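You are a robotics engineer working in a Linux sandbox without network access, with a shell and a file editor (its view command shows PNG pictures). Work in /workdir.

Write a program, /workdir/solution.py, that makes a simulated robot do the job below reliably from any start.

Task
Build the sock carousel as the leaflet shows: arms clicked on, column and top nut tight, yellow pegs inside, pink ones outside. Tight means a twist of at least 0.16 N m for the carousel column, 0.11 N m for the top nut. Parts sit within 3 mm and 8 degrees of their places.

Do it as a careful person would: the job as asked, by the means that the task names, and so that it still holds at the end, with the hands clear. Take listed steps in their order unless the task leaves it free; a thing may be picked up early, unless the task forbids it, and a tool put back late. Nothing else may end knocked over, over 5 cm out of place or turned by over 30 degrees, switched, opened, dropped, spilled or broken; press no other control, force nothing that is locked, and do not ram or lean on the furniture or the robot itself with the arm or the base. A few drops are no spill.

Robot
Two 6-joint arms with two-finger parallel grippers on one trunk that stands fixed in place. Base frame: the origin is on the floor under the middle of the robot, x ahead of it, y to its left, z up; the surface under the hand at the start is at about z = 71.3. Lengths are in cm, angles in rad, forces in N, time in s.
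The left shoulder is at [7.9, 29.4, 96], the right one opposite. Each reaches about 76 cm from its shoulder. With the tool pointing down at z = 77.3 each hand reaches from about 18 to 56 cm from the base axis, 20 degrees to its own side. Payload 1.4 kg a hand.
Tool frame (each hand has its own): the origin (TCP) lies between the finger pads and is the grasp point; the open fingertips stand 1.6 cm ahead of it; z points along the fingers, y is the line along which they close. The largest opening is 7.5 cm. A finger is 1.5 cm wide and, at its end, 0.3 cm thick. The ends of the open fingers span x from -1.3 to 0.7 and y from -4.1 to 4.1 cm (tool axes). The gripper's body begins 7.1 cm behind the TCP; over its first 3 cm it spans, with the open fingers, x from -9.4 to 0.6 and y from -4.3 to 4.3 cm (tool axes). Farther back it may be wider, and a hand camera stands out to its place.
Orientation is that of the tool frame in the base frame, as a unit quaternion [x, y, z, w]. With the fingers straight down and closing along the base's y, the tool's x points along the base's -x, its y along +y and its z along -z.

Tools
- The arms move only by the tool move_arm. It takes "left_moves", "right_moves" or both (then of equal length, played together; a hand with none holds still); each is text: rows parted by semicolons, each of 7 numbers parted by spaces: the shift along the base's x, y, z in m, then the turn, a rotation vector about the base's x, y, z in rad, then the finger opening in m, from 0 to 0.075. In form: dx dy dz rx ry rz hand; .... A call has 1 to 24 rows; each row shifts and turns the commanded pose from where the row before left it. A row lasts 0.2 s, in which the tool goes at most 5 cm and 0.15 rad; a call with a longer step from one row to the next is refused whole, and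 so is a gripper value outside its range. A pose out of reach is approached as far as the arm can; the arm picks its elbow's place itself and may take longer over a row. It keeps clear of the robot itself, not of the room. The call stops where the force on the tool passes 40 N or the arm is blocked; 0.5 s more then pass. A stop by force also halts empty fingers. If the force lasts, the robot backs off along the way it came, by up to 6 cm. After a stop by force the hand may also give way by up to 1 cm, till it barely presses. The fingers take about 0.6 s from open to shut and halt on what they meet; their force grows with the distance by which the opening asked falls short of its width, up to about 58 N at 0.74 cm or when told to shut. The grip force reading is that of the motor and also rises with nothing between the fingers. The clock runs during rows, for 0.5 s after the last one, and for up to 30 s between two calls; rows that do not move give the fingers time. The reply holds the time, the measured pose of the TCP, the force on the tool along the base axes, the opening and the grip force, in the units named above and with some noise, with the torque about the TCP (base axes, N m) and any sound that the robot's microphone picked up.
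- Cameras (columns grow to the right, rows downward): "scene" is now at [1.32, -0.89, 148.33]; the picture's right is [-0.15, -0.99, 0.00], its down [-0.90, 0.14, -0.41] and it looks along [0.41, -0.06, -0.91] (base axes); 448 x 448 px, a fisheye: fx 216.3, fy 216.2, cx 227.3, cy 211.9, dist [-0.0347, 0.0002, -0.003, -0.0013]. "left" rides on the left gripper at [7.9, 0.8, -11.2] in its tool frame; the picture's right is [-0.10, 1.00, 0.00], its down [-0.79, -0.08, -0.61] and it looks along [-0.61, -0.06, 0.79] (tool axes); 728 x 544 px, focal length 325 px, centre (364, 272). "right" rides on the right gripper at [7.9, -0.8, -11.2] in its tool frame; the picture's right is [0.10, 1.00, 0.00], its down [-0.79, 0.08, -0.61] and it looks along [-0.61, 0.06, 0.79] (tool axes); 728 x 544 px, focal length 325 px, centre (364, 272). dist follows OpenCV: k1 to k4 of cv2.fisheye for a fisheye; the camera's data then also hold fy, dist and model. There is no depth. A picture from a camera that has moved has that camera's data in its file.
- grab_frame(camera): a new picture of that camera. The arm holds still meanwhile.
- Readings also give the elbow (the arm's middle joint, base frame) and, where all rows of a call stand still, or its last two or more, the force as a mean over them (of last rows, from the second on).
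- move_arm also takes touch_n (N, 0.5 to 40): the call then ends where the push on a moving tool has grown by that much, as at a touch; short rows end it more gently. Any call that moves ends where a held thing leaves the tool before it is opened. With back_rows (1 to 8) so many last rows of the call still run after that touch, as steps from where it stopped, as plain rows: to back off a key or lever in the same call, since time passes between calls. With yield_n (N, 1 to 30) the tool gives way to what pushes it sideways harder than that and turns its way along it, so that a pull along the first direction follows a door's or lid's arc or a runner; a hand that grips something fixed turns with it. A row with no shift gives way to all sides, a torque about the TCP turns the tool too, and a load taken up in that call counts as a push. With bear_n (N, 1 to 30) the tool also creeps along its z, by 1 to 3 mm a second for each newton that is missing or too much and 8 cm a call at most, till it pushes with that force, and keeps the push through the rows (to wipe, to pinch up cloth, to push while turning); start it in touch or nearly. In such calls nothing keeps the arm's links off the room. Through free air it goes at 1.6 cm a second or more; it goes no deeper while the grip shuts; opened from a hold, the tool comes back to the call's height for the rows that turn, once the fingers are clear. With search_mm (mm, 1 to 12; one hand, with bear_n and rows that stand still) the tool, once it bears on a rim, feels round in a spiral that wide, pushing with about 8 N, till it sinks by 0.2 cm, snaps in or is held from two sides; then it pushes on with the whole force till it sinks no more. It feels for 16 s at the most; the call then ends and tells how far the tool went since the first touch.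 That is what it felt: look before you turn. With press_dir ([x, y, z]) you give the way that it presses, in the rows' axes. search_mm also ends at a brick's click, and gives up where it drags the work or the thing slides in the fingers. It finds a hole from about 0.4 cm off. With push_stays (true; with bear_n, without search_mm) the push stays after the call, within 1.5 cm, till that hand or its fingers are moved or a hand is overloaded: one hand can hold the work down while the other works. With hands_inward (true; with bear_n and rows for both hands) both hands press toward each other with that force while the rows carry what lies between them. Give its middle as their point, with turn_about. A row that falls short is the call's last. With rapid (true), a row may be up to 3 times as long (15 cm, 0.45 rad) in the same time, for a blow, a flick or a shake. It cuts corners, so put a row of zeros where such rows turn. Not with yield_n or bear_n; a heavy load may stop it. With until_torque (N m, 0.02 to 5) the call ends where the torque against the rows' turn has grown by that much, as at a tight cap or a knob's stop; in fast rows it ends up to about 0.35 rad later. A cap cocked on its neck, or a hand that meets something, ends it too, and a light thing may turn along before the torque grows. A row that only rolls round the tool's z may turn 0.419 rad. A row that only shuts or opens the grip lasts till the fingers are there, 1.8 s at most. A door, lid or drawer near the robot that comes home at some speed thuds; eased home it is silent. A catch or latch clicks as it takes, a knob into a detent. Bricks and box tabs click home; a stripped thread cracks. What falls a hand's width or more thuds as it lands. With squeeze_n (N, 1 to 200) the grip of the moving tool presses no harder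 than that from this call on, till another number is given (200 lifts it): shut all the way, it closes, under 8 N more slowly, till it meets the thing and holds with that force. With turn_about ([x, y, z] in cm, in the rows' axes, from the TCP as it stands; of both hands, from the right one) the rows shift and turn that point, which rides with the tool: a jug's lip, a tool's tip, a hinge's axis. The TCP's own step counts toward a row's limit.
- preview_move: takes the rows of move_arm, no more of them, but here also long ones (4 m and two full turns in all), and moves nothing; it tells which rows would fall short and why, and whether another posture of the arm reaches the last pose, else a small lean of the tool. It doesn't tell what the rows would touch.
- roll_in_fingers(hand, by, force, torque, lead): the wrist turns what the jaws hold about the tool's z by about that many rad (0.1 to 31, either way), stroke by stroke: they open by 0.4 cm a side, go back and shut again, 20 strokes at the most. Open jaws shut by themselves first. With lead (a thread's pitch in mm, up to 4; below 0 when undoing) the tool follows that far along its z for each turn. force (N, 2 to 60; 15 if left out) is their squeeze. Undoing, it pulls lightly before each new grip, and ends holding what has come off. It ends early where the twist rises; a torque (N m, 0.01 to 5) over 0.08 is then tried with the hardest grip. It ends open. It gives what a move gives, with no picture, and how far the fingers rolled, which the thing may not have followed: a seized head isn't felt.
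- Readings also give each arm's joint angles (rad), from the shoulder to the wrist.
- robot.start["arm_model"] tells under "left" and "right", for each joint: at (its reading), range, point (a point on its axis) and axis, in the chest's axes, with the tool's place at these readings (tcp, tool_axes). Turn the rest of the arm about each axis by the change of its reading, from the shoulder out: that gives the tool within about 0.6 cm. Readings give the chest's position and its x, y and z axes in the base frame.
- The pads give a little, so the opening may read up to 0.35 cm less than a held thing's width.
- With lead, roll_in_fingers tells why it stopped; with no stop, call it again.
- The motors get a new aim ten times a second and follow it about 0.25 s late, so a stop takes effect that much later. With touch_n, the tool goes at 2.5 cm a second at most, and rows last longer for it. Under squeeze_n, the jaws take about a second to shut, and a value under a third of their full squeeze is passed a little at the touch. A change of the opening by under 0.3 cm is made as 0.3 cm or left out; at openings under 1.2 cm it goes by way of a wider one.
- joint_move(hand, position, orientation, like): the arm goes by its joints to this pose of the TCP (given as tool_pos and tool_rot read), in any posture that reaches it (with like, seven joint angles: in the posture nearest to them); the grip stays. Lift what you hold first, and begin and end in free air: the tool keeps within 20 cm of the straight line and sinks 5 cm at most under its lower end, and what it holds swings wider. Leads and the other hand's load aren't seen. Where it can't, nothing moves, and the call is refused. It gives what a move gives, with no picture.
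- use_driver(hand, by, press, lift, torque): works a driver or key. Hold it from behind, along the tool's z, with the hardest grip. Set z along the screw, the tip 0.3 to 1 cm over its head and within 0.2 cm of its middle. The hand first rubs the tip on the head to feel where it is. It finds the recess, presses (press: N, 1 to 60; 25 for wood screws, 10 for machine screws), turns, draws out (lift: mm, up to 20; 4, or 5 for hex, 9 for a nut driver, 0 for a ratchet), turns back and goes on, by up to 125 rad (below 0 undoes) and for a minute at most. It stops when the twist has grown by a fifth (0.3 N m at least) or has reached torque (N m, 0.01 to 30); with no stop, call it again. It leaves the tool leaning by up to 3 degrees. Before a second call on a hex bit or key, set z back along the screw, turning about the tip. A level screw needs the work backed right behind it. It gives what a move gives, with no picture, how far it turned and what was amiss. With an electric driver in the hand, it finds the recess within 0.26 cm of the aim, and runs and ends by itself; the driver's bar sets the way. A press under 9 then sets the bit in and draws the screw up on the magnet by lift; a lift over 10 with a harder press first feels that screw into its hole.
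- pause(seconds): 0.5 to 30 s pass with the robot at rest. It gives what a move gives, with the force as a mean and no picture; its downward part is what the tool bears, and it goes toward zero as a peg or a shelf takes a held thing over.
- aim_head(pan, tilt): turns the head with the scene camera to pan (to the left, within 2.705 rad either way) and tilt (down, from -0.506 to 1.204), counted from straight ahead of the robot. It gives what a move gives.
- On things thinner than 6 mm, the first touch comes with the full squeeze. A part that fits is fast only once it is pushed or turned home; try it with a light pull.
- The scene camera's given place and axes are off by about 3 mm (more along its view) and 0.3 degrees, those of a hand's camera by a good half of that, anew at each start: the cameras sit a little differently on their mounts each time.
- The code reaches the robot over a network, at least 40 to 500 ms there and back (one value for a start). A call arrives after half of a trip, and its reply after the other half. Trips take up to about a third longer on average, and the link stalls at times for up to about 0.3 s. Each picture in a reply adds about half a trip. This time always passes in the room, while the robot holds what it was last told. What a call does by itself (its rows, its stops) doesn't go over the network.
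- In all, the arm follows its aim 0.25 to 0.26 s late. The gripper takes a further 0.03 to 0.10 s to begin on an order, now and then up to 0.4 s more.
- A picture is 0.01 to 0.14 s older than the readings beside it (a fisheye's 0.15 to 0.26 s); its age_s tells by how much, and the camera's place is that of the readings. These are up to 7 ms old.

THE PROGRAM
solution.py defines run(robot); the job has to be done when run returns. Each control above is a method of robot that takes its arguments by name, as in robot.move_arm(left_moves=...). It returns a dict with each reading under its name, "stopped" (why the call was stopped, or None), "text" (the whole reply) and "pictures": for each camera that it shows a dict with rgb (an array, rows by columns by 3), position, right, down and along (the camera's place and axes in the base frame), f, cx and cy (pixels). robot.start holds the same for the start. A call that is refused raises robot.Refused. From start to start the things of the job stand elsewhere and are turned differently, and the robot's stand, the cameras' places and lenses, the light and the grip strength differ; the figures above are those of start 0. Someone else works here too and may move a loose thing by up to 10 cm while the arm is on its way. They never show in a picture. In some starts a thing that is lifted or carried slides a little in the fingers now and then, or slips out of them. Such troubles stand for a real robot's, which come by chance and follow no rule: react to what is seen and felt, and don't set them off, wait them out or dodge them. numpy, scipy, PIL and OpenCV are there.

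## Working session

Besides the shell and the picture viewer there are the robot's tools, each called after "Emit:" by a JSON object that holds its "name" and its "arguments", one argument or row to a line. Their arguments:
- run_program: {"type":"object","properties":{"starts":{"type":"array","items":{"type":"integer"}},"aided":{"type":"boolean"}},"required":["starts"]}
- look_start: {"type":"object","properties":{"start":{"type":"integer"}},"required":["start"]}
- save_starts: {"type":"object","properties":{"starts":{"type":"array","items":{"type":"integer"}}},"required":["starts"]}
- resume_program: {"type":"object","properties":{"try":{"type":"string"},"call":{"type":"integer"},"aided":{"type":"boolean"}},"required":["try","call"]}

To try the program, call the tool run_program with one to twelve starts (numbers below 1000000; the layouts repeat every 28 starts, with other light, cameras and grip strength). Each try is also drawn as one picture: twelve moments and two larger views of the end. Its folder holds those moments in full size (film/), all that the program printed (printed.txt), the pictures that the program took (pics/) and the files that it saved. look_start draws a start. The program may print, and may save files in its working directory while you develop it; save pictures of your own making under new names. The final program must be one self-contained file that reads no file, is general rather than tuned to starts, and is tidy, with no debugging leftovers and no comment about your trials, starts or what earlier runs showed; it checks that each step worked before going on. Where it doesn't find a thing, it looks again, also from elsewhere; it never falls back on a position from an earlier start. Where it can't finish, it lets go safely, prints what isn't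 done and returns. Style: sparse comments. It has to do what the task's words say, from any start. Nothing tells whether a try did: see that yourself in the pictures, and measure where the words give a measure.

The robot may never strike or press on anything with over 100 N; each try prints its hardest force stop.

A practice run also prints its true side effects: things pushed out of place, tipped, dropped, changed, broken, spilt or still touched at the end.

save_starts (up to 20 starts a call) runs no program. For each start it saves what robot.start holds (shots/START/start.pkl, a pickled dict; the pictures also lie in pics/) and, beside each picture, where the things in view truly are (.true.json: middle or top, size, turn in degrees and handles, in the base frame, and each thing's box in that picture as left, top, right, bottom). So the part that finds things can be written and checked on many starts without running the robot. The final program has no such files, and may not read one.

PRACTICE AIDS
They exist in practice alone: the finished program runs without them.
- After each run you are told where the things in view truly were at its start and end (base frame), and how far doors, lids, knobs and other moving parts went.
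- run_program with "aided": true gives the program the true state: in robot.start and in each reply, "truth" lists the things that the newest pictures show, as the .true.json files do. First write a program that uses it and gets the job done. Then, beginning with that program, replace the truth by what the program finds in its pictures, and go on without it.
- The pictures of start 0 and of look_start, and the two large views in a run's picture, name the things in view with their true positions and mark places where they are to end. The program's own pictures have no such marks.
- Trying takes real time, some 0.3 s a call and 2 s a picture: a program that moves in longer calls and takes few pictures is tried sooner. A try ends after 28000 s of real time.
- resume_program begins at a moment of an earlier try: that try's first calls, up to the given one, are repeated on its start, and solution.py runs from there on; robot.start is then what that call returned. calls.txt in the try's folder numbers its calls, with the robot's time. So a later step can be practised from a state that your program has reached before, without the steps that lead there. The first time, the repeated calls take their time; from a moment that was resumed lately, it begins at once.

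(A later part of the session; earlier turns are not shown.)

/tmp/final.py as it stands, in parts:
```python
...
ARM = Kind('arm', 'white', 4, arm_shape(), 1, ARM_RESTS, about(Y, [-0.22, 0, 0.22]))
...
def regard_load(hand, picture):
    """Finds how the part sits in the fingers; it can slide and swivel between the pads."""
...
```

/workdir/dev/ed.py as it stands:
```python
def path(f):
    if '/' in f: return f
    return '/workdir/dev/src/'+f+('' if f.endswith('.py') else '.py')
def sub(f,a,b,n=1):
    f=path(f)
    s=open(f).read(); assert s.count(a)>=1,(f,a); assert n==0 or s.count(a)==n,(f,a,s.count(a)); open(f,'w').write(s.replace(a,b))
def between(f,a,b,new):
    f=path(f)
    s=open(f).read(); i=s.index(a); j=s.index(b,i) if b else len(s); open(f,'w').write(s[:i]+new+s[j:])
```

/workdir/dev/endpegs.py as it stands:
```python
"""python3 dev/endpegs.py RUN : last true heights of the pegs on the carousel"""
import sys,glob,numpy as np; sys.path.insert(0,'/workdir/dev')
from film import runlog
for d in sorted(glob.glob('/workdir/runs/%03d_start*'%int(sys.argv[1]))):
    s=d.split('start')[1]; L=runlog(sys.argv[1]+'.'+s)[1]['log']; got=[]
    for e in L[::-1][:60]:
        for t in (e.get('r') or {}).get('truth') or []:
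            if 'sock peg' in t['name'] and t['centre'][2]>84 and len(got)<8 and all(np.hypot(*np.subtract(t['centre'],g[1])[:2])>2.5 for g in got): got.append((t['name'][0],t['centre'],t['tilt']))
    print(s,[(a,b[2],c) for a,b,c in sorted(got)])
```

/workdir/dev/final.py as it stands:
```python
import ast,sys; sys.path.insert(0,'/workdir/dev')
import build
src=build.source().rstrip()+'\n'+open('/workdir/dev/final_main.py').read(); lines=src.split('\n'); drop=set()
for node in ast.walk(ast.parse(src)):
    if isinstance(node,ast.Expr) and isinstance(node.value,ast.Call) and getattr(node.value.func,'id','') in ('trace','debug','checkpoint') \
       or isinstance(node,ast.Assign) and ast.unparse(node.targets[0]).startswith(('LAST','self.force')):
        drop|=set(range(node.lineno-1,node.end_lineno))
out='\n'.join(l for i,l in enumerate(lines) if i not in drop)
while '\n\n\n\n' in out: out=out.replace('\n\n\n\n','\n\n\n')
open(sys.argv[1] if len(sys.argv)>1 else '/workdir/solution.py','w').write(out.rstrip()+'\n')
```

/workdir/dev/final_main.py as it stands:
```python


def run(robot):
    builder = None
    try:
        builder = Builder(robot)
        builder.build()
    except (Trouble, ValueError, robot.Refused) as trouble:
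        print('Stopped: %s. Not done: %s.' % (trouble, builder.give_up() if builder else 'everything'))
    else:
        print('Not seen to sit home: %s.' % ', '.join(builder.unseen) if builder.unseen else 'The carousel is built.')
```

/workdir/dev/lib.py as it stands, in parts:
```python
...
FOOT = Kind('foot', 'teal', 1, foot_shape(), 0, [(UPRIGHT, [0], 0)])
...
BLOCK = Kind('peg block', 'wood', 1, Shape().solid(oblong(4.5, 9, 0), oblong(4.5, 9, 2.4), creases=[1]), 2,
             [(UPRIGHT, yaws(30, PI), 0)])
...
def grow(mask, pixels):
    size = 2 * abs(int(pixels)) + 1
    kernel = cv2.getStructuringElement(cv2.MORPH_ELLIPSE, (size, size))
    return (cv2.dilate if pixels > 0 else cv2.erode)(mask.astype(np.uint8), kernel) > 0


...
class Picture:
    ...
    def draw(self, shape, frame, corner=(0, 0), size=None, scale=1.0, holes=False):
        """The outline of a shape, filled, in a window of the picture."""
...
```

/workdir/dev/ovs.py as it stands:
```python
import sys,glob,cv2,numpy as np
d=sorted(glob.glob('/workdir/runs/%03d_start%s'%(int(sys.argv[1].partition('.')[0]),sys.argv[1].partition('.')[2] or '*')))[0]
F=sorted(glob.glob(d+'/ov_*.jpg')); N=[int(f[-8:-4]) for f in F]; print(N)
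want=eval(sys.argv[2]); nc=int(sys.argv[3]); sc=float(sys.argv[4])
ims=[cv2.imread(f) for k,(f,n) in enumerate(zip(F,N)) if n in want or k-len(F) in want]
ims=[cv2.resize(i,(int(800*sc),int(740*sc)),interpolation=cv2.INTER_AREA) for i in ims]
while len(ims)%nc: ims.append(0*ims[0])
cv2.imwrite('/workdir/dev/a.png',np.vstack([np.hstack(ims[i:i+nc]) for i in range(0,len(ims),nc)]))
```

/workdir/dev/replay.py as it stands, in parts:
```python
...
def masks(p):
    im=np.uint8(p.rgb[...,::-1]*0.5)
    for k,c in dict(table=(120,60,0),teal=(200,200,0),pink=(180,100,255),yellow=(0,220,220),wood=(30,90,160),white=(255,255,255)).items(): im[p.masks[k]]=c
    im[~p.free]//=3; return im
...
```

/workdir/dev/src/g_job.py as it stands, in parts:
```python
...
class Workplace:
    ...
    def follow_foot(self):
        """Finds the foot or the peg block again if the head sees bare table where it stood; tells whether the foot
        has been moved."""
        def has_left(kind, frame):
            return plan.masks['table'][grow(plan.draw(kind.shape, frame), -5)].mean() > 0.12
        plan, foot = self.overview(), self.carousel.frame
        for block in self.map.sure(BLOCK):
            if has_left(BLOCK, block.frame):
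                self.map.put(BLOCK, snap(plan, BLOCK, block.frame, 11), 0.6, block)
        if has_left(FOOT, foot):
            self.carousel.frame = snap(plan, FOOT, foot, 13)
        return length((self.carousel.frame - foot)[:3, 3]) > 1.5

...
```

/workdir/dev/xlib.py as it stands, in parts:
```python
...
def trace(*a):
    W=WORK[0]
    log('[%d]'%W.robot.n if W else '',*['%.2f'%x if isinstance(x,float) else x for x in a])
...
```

```bash
cd /workdir && cat > /tmp/e.py <<'EOF'
from ed import *
sub('g_job',"""        def has_left(kind, frame):
            return plan.masks['table'][grow(plan.draw(kind.shape, frame), -5)].mean() > 0.12
""","""        def bare(kind, frame):
            return plan.masks['table'][grow(plan.draw(kind.shape, frame), -5)].mean()
""")
sub('g_job',"if has_left(BLOCK, block.frame):","if bare(BLOCK, block.frame) > 0.06:")
sub('g_job',"if has_left(FOOT, foot):","if bare(FOOT, foot) > 0.12:")
EOF
dev/py /tmp/e.py; sed -n 1,62p dev/src/h_build.py; sed -n 222,298p dev/src/h_build.py; sed -n 449,670p dev/src/h_build.py
```

```text
# ---------------------------------------------------------------- the carousel

HUB_SEAT, NUT_SEAT = FOOT_TOP + COLLAR_TOP, FOOT_TOP + SPINDLE_TOP
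ARM_SLOTS = about(Z, yaws(4, 2 * PI)) @ pose([PIN_RADIUS - PIN_HOLE, 0, HUB_TOP])
ARM_ROOT = box_points((PIN_HOLE - 0.6, -0.7, 0), (PIN_HOLE + 0.75, 0.7, 0), 0.25)
SAG, ELBOW_ROOM = 0.065, TRUNK[0] + 11.6


@dataclass
class Fitting:
    """slots: where the parts of a kind belong, on the foot or on the hub. lip: the part's point that leads in.
    entry: its way from the first touch to the seat. weights: how much each miss counts. rest: where it is let go."""
    slots: np.ndarray
    lip: tuple
    entry: float
    weights: np.ndarray
    rest: float = 0.0

    @property
    def hover(self):
        return self.entry - self.rest + 1.8


def tolerating(*slack, on_pin=False):
    """A pin that is pushed sideways turns with the hub, so such a miss also counts as a turn."""
    weights = np.diag(1 / np.array(slack))
    weights[5, 1] = -on_pin * weights[5, 5] / PIN_RADIUS
    return weights


ROUND = tolerating(0.08, 0.08, 0.3, 0.04, 0.04, 1)
SQUARE = tolerating(0.07, 0.15, 0.15, 0.05, 0.05, 0.025, on_pin=True)
FITTINGS = {COLUMN: Fitting(pose([FOOT_TOP * Z]), (0, 0, 0), STUD_TOP - FOOT_TOP, ROUND, 0.4),
            HUB: Fitting(pose([HUB_SEAT * Z]), (0, 0, 0), COLUMN_TOP - COLLAR_TOP, ROUND),
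            ARM: Fitting(ARM_SLOTS, (PIN_HOLE, 0, 0), PIN_TOP - HUB_TOP,
                         tolerating(0.055, 0.07, 0.3, 0.04, 0.04, 0.045, on_pin=True)),
            NUT: Fitting(pose([NUT_SEAT * Z]), (0, 0, 0), COLUMN_TOP - SPINDLE_TOP, ROUND, 0.6),
            **{kind: Fitting(ARM_SLOTS @ pose([PEG_HOLES[colour], 0, ARM_TOP - PEG_NECK]), (0, 0, 0), PEG_NECK,
                             tolerating(0.15, 0.04, 0.3, 0.05, 0.06, 0.06)) for colour, kind in PEGS.items()}}
ON_HUB = (ARM, *PEGS.values())


def best_fit(fits):
    return max(fits, key=lambda result: result.met)


def find_arm(picture, guess, hole):
    """Fits an arm of the carousel that may lie a good way from guess."""
    def best(frames, count):
        return sorted(frames, key=lambda frame: -agreement(picture, ARM.shape, frame, 3))[:count]
    trials = best([guess @ pose([hole, 0.16 * across, 0], 0.04 * turn * Z) @ pose(-hole * X)
                   for across, turn in product(range(-5, 6), range(-3, 4))], 3)
    trials = [best(trial @ pose(np.outer(np.linspace(-1, 1, 13), X)), 1)[0] for trial in trials]
    prior = stiffness([0.15] * 3 + [0.025] * 3)
    return best_fit(fit([picture], ARM.shape, trial, prior, reaches=(4, 3, 2, 2)) for trial in trials + [guess])


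class Carousel:
    """What has been built. filled lists kinds with their slots' numbers. The hub spins and rocks on its spindle, and
    each arm keeps the skew with which it has clicked on. The newest part stands proud until it is screwed down."""

# ---------------------------------------------------------------- building

def regard_load(hand, picture):
    """Finds how the part sits in the fingers; it can slide and swivel between the pads."""
    load, pads = hand.load, hand.here @ pose(0.7 * Z)
    shape, scene, last = load.kind.shape, picture.tinted(load.kind.colour), hand.here @ load.seat

    def fit_from(start, centre):
        arm = lever(pads[:3, 3] - centre[:3, 3])
        prior = arm.T @ stiffness([0.2, 0.06, 0.15, 0.02, 0.06, 0.02], pads[:3, :3]) @ arm
        return fit([scene], shape, start, prior, centre, (7, 5, 4, 3, 2, 2))

    def merit(option):
        depths = [picture.depth(point(frame, shape.middle)) for frame in (option.frame, last)]
        return agreement(scene, shape, option.frame, 3) - 0.1 * np.ptp(depths)
    result = fit_from(last, hand.here @ load.taken)
    good, gain = (0.88, 0.05) if load.kind is ARM else (0.7, 0.1)
    if result.met < good:
        slips = [pads @ pose([0.3 * x, 0, 0.3 * z], 0.1 * turn * Y) @ inverse(pads) @ last
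                 for x, z, turn in product(range(-3, 4), repeat=3)]
        slips.sort(key=lambda frame: -agreement(scene, shape, frame, 4))
        other = max((fit_from(slip, slip) for slip in slips[:5]), key=merit)
        trace('   slip', result.met, other.met, merit(result), merit(other), gap(inverse(hand.here) @ other.frame, load.seat))
        if merit(other) > merit(result) + gain:
            result, load.taken = other, inverse(hand.here) @ other.frame
    load.seat = inverse(hand.here) @ result.frame
    trace('   held', result.met, result.count, load.seat[:3, 3])
    return result.met


def skew_of(arm, slot):
    """How far an arm on its pin is turned from straight out, by where the hub's middle lies and by the hub's turn.
    The latter counts only as far as it agrees, since the fingers may hide the pins."""
    skew = point(inverse(arm) @ slot, (PIN_HOLE - PIN_RADIUS) * X)[1] / PIN_RADIUS
    return skew + np.clip(gap(arm, slot)[5] - skew, -0.04, 0.04) / 2


class Hunch:
    """Guesses at how far a slot truly lies from where it is seen. A picture tells least along its line of sight."""
    GRID = np.array(list(product(np.linspace(-3, 3, 25), *[np.linspace(-3, 3, 7)] * 2)))

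    def __init__(self, sight, weights):
        self.errors = self.GRID @ [0.2 * sight, 0.045 * X, 0.045 * Y] - 0.05 * sight
        self.odds, self.weights, self.heights = (1 + self.GRID ** 2 / 6).prod(1) ** -3.5, weights, []

    def chance(self, misses):
        return np.exp(-length(misses @ self.weights) ** 2 / 2)

    def best(self):
        fitness = 0.05 + np.exp(-(np.mean(self.heights or [0], 0) / 0.08) ** 2 / 2)
        shares = self.chance(self.errors[:, None] - self.errors) * self.odds * fitness
        return np.average(self.errors, 0, shares[shares.sum(1).argmax()])

    def landed(self, aimed, seen):
        """The load has come down on the rim; it was aimed, and is seen, this far from the rim's middle."""
        misses = seen - self.errors
        self.heights.append(misses[:, 2] + 0.1 * self.chance(misses / 2))
        self.odds *= (1 - 0.7 * self.chance(misses)) * (1 - 0.5 * self.chance(aimed - self.errors))


SWEEP = 1.8


@dataclass
class Thread:
    """knob: the height at which the part is turned. twist: the reading when it is tight, joint friction included."""
    knob: float
    strokes: int
    twist: float


THREADS = {COLUMN: Thread(7.5, 7, 0.42), NUT: Thread(2.2, 12, 0.36)}


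# poses from which an arm falls to where it lies: over its end, with its other face up, and off its edge
LEANING = np.array([about(Z, turn) @ pose(-side * ARM_END * X, -side * slope * Y)
        self.scan(hand)

    def aim_load(self, hand, index, turn, free=True):
        """Looks at the carousel, and at the load while that hangs free; gives the pose of the load's slot."""
        hand.check_load()
        picture, kind = hand.look(), hand.load.kind
        if free and regard_load(hand, picture) < 0.45:
            raise Trouble('the %s is not held as it should be' % kind.name)
        held = hand.here @ hand.load.seat
        picture.cover(kind.shape, held, 0.1)
        slot = kind.like(self.carousel.sight(picture, kind, index, turn), held)
        debug(hand, picture, held, slot)
        return slot

    def line_up(self, hand, index, offset):
        """Brings the load's lip to just above the rim of its slot, offset from where that is seen; gives this rim."""
        kind, fitting = hand.load.kind, FITTINGS[hand.load.kind]
        for look in range(5):
            rim = shifted(self.aim_load(hand, index, 0.2 * (look == 0)), fitting.entry * Z + offset) @ pose(fitting.lip)
            tip = hand.load.seat @ pose(fitting.lip)
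            over = (hand.here @ tip - rim)[:3, 3]
            if over[2] < -0.1 and length(over[:2]) < 0.35:
                return rim
            if not hand.reaches(shifted(rim, np.outer([1, fitting.rest - fitting.entry], Z)) @ inverse(tip)).all():
                raise Trouble('the %s is held too much askew' % kind.name)
            aim = tip, rim, 0.45, fitting.weights
            miss = length(hand.miss(*aim)[0])
            trace('   miss', hand.miss(*aim)[0])
            if look and miss < 0.7 + 0.25 * look:
                break
            if miss > 4:
                hand.settle(shifted(rim, (1.1 if over[2] > 1.4 else 0.55) * Z) @ inverse(tip), 0.3, 2)
            if miss <= 4 or over[2] <= 1.4:
                hand.trim(*aim)
        if length(hand.miss(*aim)[0]) > 4:
            raise Trouble('the %s does not come in line' % kind.name)
        return rim

    def insert(self, hand, index):
        """Dips the load past the rim of its slot and takes it home; learns from each landing on the rim."""
        load, fitting = hand.load, FITTINGS[hand.load.kind]
        sight = unit(hand.here[:3] @ (load.seat @ pose(fitting.lip) - hand.lens())[:, 3])
        hunch = Hunch(sight, self.carousel.slot(load.kind, index)[:3, :2] @ fitting.weights[:2, :2])
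        is_peg = load.kind in PEGS.values()
        for dips in range(10):
            error = hunch.best()
            rim, tip = self.line_up(hand, index, error), load.seat @ pose(fitting.lip)
            hand.dip(tip, (hand.here @ tip - rim)[2, 3] + (1.1 if is_peg else 0.85))
            trace('dip', (rim - hand.here @ tip)[2, 3], hand.force, near(hand.robot, load.kind.name.split()[-1], rim[:3, 3], 5))
            slot, tip = self.aim_load(hand, index, 0.1, load.kind is COLUMN), load.seat @ pose(fitting.lip)
            seen = (hand.here @ tip - slot @ pose(fitting.lip))[:3, 3] - fitting.entry * Z
            trace('sunk', -seen[2], error, seen)
            sunk = min((error - seen)[2], (rim - hand.here @ tip)[2, 3])
            entered = sunk > (0.12 if is_peg or load.kind is COLUMN else 0.3)
            if entered and self.take_home(hand, index, shifted(slot, error), sunk > 0.3 or dips > 2):
                return
            hunch.landed(error, seen)
            hand.dip(tip, min((hand.here @ tip - rim)[2, 3], 0) - 0.7)
        raise Trouble('the %s does not go in' % load.kind.name)

    def take_home(self, hand, index, slot, sure):
        """Brings a load that seems to have entered down to its seat; tells whether it went."""
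        kind, fitting = hand.load.kind, FITTINGS[hand.load.kind]
        tool = shifted(slot, fitting.rest * Z) @ inverse(hand.load.seat)
        if kind in PEGS.values():
            return self.press(hand, tool, sure) < PEG_NECK - 1.5
        if kind is not ARM:
            return hand.land(tool) < max(fitting.entry - fitting.rest - 0.55, 0.3)
        left = (self.square(hand, index, slot) - hand.here @ hand.load.seat) @ [*fitting.lip, 1]
        if not self.click(hand, shifted(hand.here, left[2] * Z)):
            if self.tumbled or self.doubt > 2:
                # an arm looks the same from both faces, but it clicks only the right way up
                self.upturned = hand.here[:3, 3]
                hand.failures.pop()
            raise Trouble('the arm does not click')
        self.carousel.skews[index] = skew_of(hand.here @ hand.load.seat, self.aim_load(hand, index, 0.1, False))
        trace('skew', self.carousel.skews * 57.3)
        return True

    def square(self, hand, index, slot):
        """Turns an arm on its pin until it points straight out, since it stays as it clicks on."""
        tip = hand.load.seat @ pose(FITTINGS[ARM].lip)
        for count in range(7):
            turn = np.r_[0, 0, 0, gap(slot, hand.here @ tip)[3:5], -skew_of(hand.here @ hand.load.seat, slot)]
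            trace('square', turn * 57.3, hand.force)
            if abs(turn[5]) < 0.025 + 0.004 * count * (1 + 0.3 * self.doubt) or 'snap' in hand.heard:
                return slot
            hand.trim(tip, nudge(hand.here @ tip, turn), 0, SQUARE, tries=2)
            slot = self.aim_load(hand, index, 0.1, False)
        raise Trouble('the arm does not come square')

    @staticmethod
    def click(hand, tool):
        """Presses harder and harder until the snap is heard."""
        joints = np.tile(hand.joints_for(tool), (2, 1))
        for push in (6, 12, 17, 22, 27, 32):
            if 'snap' in hand.heard or not hand.follow(joints, push):
                break
            trace('push', push, hand.force, hand.heard)
        hand.relax()
        return 'snap' in hand.heard

    def press(self, hand, tool, sure=True):
        """Pushes a peg down through its tight hole, little harder than it needs and slanting toward the foot."""
        way, push = 0.02 * (self.carousel.frame - tool)[:3, 3] * (X + Y) - Z, 6
        for _ in range(16):
            before = (hand.here - tool)[2, 3]
            hand.slide(shifted(tool, max(before - 1, -1) * Z), 0.5, push=push, way=way)
            after = (hand.here - tool)[2, 3]
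            trace('press', push, after, hand.force, near(hand.robot, 'peg', tool[:3, 3], 2), tr(hand.robot, 'column'))
            if before - after < 0.25:
                if after < 0.05 * (push - 6) or push > (16 if sure or after < PEG_NECK - 1.5 else 8):
                    break
                push += 3
        hand.relax()
        return after

    def mount(self, move):
        hand, kind, index = move.hand, move.part.kind, move.index
        self.travel(hand, hand.joints_for(shifted(move.target, FITTINGS[kind].hover * Z) @ inverse(hand.load.seat)))
        hand.heard = ''
        hand.failures.append(hand.joints_for(move.target @ move.grip.frames[0]))
        self.insert(hand, index)
        hand.failures.pop()
        trace('seated', hand.force, near(hand.robot, kind.name.split()[-1], move.target[:3, 3], 3))
        self.let_go(hand, 4.5 * Z)
        self.carousel.add(kind, index)
        self.check(hand, PI / 4 if kind is HUB else 0.4)

    def check(self, hand=None, turn=0.4):
        """Makes sure that the unchecked parts sit home, looking again from elsewhere where a picture leaves doubt."""
        carousel = self.carousel
        heights = {entry: [] for entry in carousel.unchecked}
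        for left in reversed(range(6 + len(heights) // 2)):
            hand = hand or self.face_carousel(carousel.unchecked)
            picture = hand.look()
            foot = carousel.locate(picture, turn)
            debug(hand, picture)
            hand = None
            for kind, index in list(carousel.unchecked):
                limit = 0.2 + (FITTINGS[kind].rest + 0.3) * (kind in THREADS and kind not in self.tight)
                height, seen = carousel.inspect(picture, foot, kind, index), heights[kind, index]
                seen += [height] * (not np.isnan(height))
                if height < limit:
                    carousel.unchecked.remove((kind, index))
                elif len(seen) > 1 and min(seen[-2:]) == np.inf:
                    carousel.unchecked.remove((kind, index))
                    carousel.remove(kind, index)
                    self.tight.discard(kind)
                    raise Trouble('the %s has not stayed in its place' % kind.name)
                elif len(seen) > (left > 2) and max(seen[-2:]) < np.inf:
                    self.push_home(kind, index, seen[-1])
                    seen.clear()
                    break
            if not carousel.unchecked:
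                break
        trace('unseen', len(carousel.unchecked))
        self.unseen, carousel.unchecked = [kind.name for kind, _ in carousel.unchecked], []

    def face_carousel(self, entries):
        """Takes a hand to where its camera sees these parts from the side."""
        spots = np.array([point(self.carousel.slot(kind, index), kind.shape.middle + Z) for kind, index in entries])
        marks, options = np.vstack([spots, carry(self.carousel.frame, np.outer([FOOT_TOP, HUB_SEAT], Z))]), []
        for hand in self.hands:
            joints, shows = self.viewpoints(hand, marks, np.ones(len(marks)), 400)
            sights = spots.mean(0) - hand.camera(joints, 0.0, hand.errors)[:, :3, 3]
            scores = shows.sum(1) - 0.1 * length(sights) - 2 * np.abs(unit(sights)[:, 2] + 0.65)
            options += [(score, hand, stop) for score, stop in zip(scores, joints)]
        _, hand, joints = max(options, key=lambda option: option[0] + 0.7 * self.random.random())
        self.travel(hand, joints)
        return hand

    def push_home(self, kind, index, height):
        """Deals with a part that stands proud."""
        if kind in THREADS:
            self.tight.discard(kind)
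        elif kind in PEGS.values():
            self.reseat(kind, index, height)
        else:
            self.poke(kind, index, height)

    def reseat(self, kind, index, height):
        """Takes a peg by its head, which sets it straight, and presses it home."""
        carousel, grips = self.carousel, PEG_GRIPS[PEG_GRIPS.widths < 1.5].leaning(0, 40)
        for may_spin in (True, True, False):
            carousel.filled.remove((kind, index))
            move = min(self.endings(kind, [index], grips, may_spin), key=lambda end: end.cost, default=None)
            carousel.filled.append((kind, index))
            if not move:
                raise Trouble('no hand can press the %s home' % kind.name)
            if not move.spin:
                break
            self.turn_hub(move.spin)
        hand, grip, opening = move.hand, move.grip.frames[0], move.grip.widths[0] + 1.7
        self.travel(hand, hand.joints_for(shifted(move.target, (height + 2.5) * Z) @ grip), opening)
        tool = kind.like(self.aim_at(hand, kind, index, 0.2), move.target) @ grip
        hand.settle(shifted(tool, (height + 1.7) * Z), 0.2, 3)
        hand.settle(shifted(tool, height * Z), 0.15, 2)
        hand.stay(1, 0, squeeze_n=200)
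        self.press(hand, shifted(hand.here, -(height + 0.25) * Z))
        hand.stay(2, opening)
        hand.lift(4.5)

    def poke(self, kind, index, height):
        """Presses the hub or an arm with the shut fingertips."""
        top = pose((1.0, 0, HUB_TOP) if kind is HUB else (PIN_HOLE + 1.2, 0, ARM_TOP))
        spots = shifted(self.carousel.slot(kind, index) @ top, (height + 1.2) * Z) @ about(Z, yaws(24, 2 * PI))
        heights, options = self.heights(), []
        for hand in self.hands:
            costs, frames = self.access(hand, spots, TOUCHES, heights, False)
            options += zip(costs + 4 * TOUCHES.costs, [hand] * len(costs), frames @ TOUCHES.frames)
        cost, hand, tool = min(options, key=lambda option: option[0])
        if not np.isfinite(cost):
            raise Trouble('no hand can press the %s home' % kind.name)
        self.travel(hand, hand.joints_for(shifted(tool, 3 * Z)), 0.0)
        tool = shifted(tool, (self.aim_at(hand, kind, index, 0.2) @ top - spots[0])[:3, 3])
        hand.settle(shifted(tool, (height + 0.8) * Z), 0.15, 3)
        hand.heard = ''
        (self.click if kind is ARM else self.press)(hand, tool)
        hand.lift(4)

    def screw(self, kind):
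```

```bash
cd /workdir && grep -h " slip " runs/0{65,66,67,70,81}_start*/trace.txt /dev/null -H | sed 's/runs.//; s/_start/./; s/.trace.txt//' | awk '{gsub(/[][]/," "); if (($8^2+$10^2)>0.3 || $12^2>0.02) print}' | cut -c1-120 | head -60
```

```text
067.58: 602     slip 0.66 0.87 0.65 0.61  -1.22 -0.06  1.31 -0.   -0.17 -0.01 
067.58: 623     slip 0.66 0.91 0.70 0.78   0.48 -0.02 -0.33 -0.    0.29 -0.   
067.69: 840     slip 0.52 0.71 0.61 0.63   0.32 -0.01 -0.56 -0.02  0.11 -0.01 
067.69: 845     slip 0.54 0.74 0.59 0.63   0.19  0.02 -0.67 -0.02  0.05 -0.   
067.69: 847     slip 0.52 0.72 0.58 0.63   0.21  0.02 -0.69 -0.01  0.05 -0.   
067.69: 871     slip 0.59 0.64 0.62 0.67   0.09  0.03 -0.75 -0.01  0.32  0.01 
067.69: 905     slip 0.66 0.71 0.71 0.70   0.22  0.02 -0.77 -0.01  0.29  0.01 
067.69: 924     slip 0.70 0.78 0.73 0.73   0.23  0.03 -0.75 -0.    0.28  0.01 
067.69: 931     slip 0.67 0.81 0.71 0.73   0.17  0.02 -0.61 -0.    0.26  0.01 
070.39: 634     slip 0.69 0.73 0.74 0.61  -1.51  0.11  0.53 -0.02 -0.28  0.   
070.44: 524     slip 0.54 0.86 0.59 0.68   0.77  0.08 -1.28  0.    0.1   0.01 
070.44: 527     slip 0.56 0.88 0.58 0.69   0.78  0.11 -1.29  0.01  0.1   0.01 
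070.48: 845     slip 0.69 0.92 0.69 0.73  0.56 0.01 0.1  0.   0.15 0.01 
070.52: 303     slip 0.84 0.83 0.76 0.78   0.46 -0.02  0.17 -0.    0.16  0.   
070.52: 342     slip 0.48 0.50 0.42 0.41   0.32 -0.02 -0.62 -0.   -0.    0.   
070.52: 349     slip 0.35 0.48 0.39 0.36  -0.54 -0.03 -0.84  0.   -0.2   0.   
070.53: 454     slip 0.76 0.65 0.69 0.53  -0.26 -0.01  1.    0.    0.02 -0.   
070.73: 706     slip 0.55 0.92 0.38 0.45   0.56  0.01 -0.4   0.    0.05  0.   
081.100: 87     slip 0.45 0.45 0.59 0.44  -0.59 -0.12  1.2   0.01 -0.2  -0.   
081.100: 387     slip 0.63 0.72 0.71 0.84   1.43  0.    0.52 -0.    0.32  0.01 
081.100: 390     slip 0.54 0.45 0.27 0.54  -1.34 -0.03 -0.71  0.01 -0.11 -0.01 
081.100: 392     slip 0.52 0.50 0.53 0.66   0.8  -0.01  0.55  0.    0.02 -0.   
081.100: 402     slip 0.57 0.94 0.69 0.79  1.65 0.07 1.1  0.   0.19 0.01 
081.102: 436     slip 0.37 0.88 0.41 0.77  -0.33  0.04 -0.51 -0.    0.    0.   
081.102: 469     slip 0.70 0.74 0.65 0.64   0.03 -0.03  0.06  0.    0.21  0.   
081.105: 783     slip 0.56 0.90 0.52 0.77  -0.46 -0.06 -0.31  0.    0.13 -0.01 
```

```bash
cd /workdir && python3 - <<'EOF'
import glob,re,collections
import numpy as np
V=collections.defaultdict(list)
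for f in sorted(glob.glob('runs/0[678][0157]_start*/trace.txt')):
    k=None
    for l in open(f):
        m=re.match(r'\[(\d+)\] move (\w+)',l)
        if m: k=m[2]
        m=re.match(r'\[(\d+)\]    held ([\d.]+)',l)
        if m: V[k].append((float(m[2]),f[5:-10],m[1]))
for k,v in V.items(): print(k,len(v),np.percentile([x[0] for x in v],[0.5,1,2,5,10,50]))
print([x for x in V['arm'] if x[0]<0.72])
EOF
grep -v "   land\|opening" runs/082_start103/trace.txt | cut -c1-200 | sed -n 20,36p; python3 dev/ovs.py 82.103 "[427,436,438,459]" 4 0.5 >/dev/null
```

```text
column 405 [0.6    0.6208 0.65   0.69   0.72   0.8   ]
hub 196 [0.5995 0.6095 0.62   0.6675 0.74   0.845 ]
arm 1226 [0.53 0.68 0.72 0.76 0.8  0.93]
nut 299 [0.4898 0.5196 0.52   0.55   0.59   0.81  ]
yellow 842 [0.66   0.68   0.7182 0.78   0.82   0.91  ]
pink 882 [0.52   0.5662 0.67   0.76   0.81   0.92  ]
[(0.68, '060_start39', '571'), (0.4, '061_start48', '823'), (0.7, '061_start48', '1161'), (0.7, '065_start63', '340'), (0.7, '065_start63', '351'), (0.53, '065_start63', '509'), (0.62, '065_start63', '516'), (0.53, '065_start63', '518'), (0.67, '065_start63', '525'), (0.66, '065_start63', '532'), (0.71, '067_start69', '390'), (0.51, '070_start52', '335'), (0.48, '070_start52', '342'), (0.35, '070_start52', '349'), (0.7, '070_start52', '407'), (0.7, '070_start52', '417'), (0.69, '070_start53', '375'), (0.68, '070_start53', '389'), (0.71, '070_start53', '456'), (0.45, '081_start100', '390'), (0.5, '081_start100', '392'), (0.6, '081_start100', '397'), (0.7, '081_start98', '273')]
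   [427] met 0.78/62 0.90/473 dz -0.01 spun [-0.02 -0.05  0.1 ] [ -0.    0.2 -23.7] [(-23.0, 0)]  ERR nut lean 46 along -0.10 prior -0.10 lat 0.07
[427]    miss [-2.11 -5.1  -2.1  -0.26 -1.88  0.  ]
[432]    held 0.94 65.19 [0.55 0.05 2.61]
   [432] met 0.87/54 0.89/493 dz 0.07 spun [-0.1  -0.18  0.16] [  0.2  -0.2 -23.8] [(-23.0, 0)]  ERR nut lean 46 along -0.25 prior -0.24 lat 0.09
[432]    miss [ 2.68 -0.12  0.44  0.26  0.17  0.  ]
[436]    held 0.94 65.19 [0.54 0.04 2.63]
   [436] met 0.87/51 0.88/507 dz 0.04 spun [-0.1  -0.21  0.16] [  0.3  -0.  -23.8] [(-23.0, 0)]  ERR nut lean 46 along -0.22 prior -0.21 lat 0.08
[436]    miss [-0.51 -0.   -0.11  0.13  0.56 -0.  ]
[437] dip 0.14 [-1.3 -2.8  1.9] [([37.3, 22.7, 89.1], -23.0, 1, 88.0)]
   [438] met 0.84/48 0.89/501 dz -0.00 spun [-0.05 -0.08  0.04] [  0.    0.1 -23.8] [(-23.0, 0)]  ERR nut lean 46 along 0.03 prior 0.04 lat 0.03
[438] sunk 0.04 [-0.02 -0.04  0.02] [ 0.15  0.32 -0.04]
[440]    held 0.92 65.19 [0.55 0.04 2.62]
   [440] met 0.86/50 0.47/509 dz 0.00 spun [-0.08  0.    0.13] [  0.5  -0.5 -25.8] [(-23.0, 0)]  ERR nut lean 46 along -0.25 prior -0.24 lat 0.19
[440]    miss [-0.86 -0.11 -0.01  0.24  0.35  0.  ]
[443]    held 0.90 65.19 [0.55 0.04 2.61]
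   [443] met 0.72/31 0.68/505 dz 0.02 spun [-0.09 -0.06  0.12] [  0.5  -0.7 -25.3] [(-23.0, 0)]  ERR nut lean 46 along -0.28 prior -0.26 lat 0.16
[443]    miss [-0.55 -0.37  0.21  0.26  0.43 -0.  ]
```

View /workdir/dev/a.png

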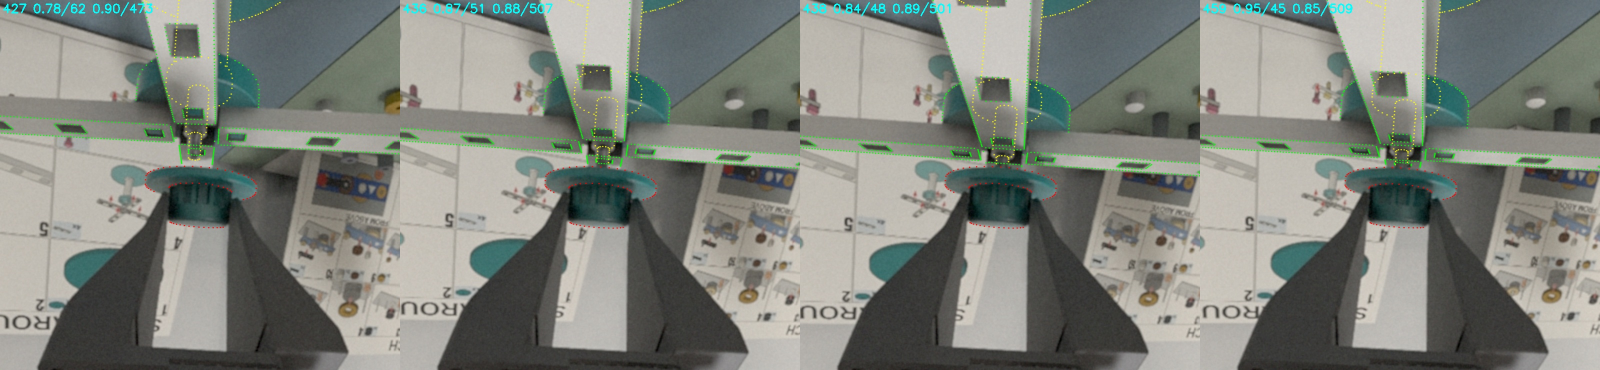

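```bash
cd /workdir && awk -F'[][]' '$2>=505 && $2<=545' runs/065_start63/trace.txt | grep "held\|ERR\|TROUBLE\|push\|sunk" | sed 's/spun.*ERR/ERR/' | cut -c1-130 | head -24; echo;  awk -F'[][]' '$2>=330 && $2<=360' runs/070_start52/trace.txt | grep "held\|ERR\|TROUBLE\|push\|sunk" | sed 's/spun.*ERR/ERR/' | cut -c1-130 | head -20; python3 dev/endpegs.py 81 | cut -c1-200
```

```text
[509]    held 0.53 68.00 [-3.98 -0.16  1.66]
   [509] met 0.85/94 0.80/504 dz 0.24 ERR arm lean 0 along -0.02 prior -0.04 lat 0.18
[516]    held 0.62 68.00 [-3.34 -0.18  0.97]
   [516] met 0.90/95 0.82/506 dz 0.18 ERR arm lean 0 along -0.97 prior -0.97 lat 0.16
[518]    held 0.53 85.00 [-3.3  -0.18  0.98]
   [518] met 0.91/87 0.79/529 dz 0.24 ERR arm lean 0 along -0.99 prior -0.97 lat 0.22
[525]    held 0.67 86.00 [-3.31 -0.18  0.98]
   [525] met 0.90/86 0.79/528 dz 0.13 ERR arm lean 0 along -0.97 prior -0.97 lat 0.21
[532]    held 0.66 81.00 [-3.32 -0.19  1.01]
   [532] met 0.82/85 0.78/528 dz 0.08 ERR arm lean 0 along -0.93 prior -0.96 lat 0.21
[538] TROUBLE the arm does not come in line 
[541]    held 0.79 90.00 [-3.31 -0.25  1.11]

[335]    held 0.51 36.00 [-4.25 -0.03  0.92]
   [335] met 0.87/61 0.78/352 dz -0.04 ERR arm lean -15 along -3.62 prior -3.62 lat 2.65
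[342]    held 0.48 36.00 [-4.26 -0.06  0.89]
   [342] met 0.84/65 0.94/375 dz -0.04 ERR arm lean -15 along -3.58 prior -3.55 lat 2.40
[349]    held 0.35 36.00 [-4.28 -0.    0.9 ]
[349] TROUBLE the arm is not held as it should be 
[351] TROUBLE the left arm was stopped: stopped in row 15 (left hand): the held thing left the tool; the commanded pose is now the
100 [('p', 85.6, 1), ('p', 85.6, 2), ('p', 85.6, 1), ('p', 85.6, 2), ('y', 85.6, 1), ('y', 85.6, 0), ('y', 85.6, 1), ('y', 85.6, 1)]
101 [('p', 85.6, 1), ('p', 85.6, 1), ('p', 85.6, 1), ('p', 85.6, 3), ('y', 85.6, 0), ('y', 85.6, 1), ('y', 85.6, 1), ('y', 85.6, 1)]
102 [('p', 85.6, 1), ('p', 85.6, 1), ('p', 85.6, 2), ('p', 85.6, 0), ('y', 85.6, 1), ('y', 85.6, 0), ('y', 85.6, 1), ('y', 85.6, 2)]
103 []
104 []
105 [('p', 85.6, 1), ('p', 85.6, 1), ('p', 85.6, 1), ('p', 85.6, 3), ('y', 85.6, 0), ('y', 85.6, 1), ('y', 85.6, 1), ('y', 85.6, 1)]
106 [('p', 85.6, 1), ('p', 85.6, 1), ('p', 85.6, 1), ('p', 85.6, 0), ('y', 85.6, 0), ('y', 85.6, 0), ('y', 85.6, 3), ('y', 85.6, 0)]
107 [('p', 85.6, 1), ('p', 85.6, 2), ('p', 85.6, 1), ('p', 85.6, 2), ('y', 85.6, 1), ('y', 85.7, 1), ('y', 85.6, 0), ('y', 85.6, 2)]
96 [('p', 85.6, 1), ('p', 85.6, 1), ('p', 85.6, 2), ('p', 85.6, 2), ('y', 85.6, 0), ('y', 85.6, 0), ('y', 85.6, 0), ('y', 85.6, 1)]
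97 [('p', 85.6, 1), ('p', 85.6, 2), ('p', 85.6, 2), ('p', 85.6, 3), ('y', 85.6, 0), ('y', 85.6, 2), ('y', 85.6, 0), ('y', 85.6, 1)]
98 [('p', 85.6, 1), ('p', 85.6, 1), ('p', 85.6, 1), ('p', 85.6, 3), ('y', 85.6, 1), ('y', 85.6, 0), ('y', 85.6, 1), ('y', 85.6, 2)]
99 [('p', 85.6, 3), ('p', 85.6, 0), ('p', 85.6, 2), ('p', 85.6, 0), ('y', 85.6, 1), ('y', 85.6, 1), ('y', 85.6, 1), ('y', 85.6, 1)]
```

```bash
cd /workdir && cat > /tmp/e.py <<'EOF'
from ed import *
sub('h_build',"regard_load(hand, picture) < 0.45:","regard_load(hand, picture) < (0.58 if kind is ARM else 0.45):")
EOF
dev/py /tmp/e.py; python3 dev/final.py && python3 dev/lint.py solution.py; awk 'length>120' solution.py; dev/go; rm -rf dev/src084; cp -r dev/src dev/src084; df -h /workdir | tail -1
```

```text
unused top ['run']
lines 3012 max 120 over 120: 0 over 130: 0
/dev/vda        252G   24G   58G  30% /
```

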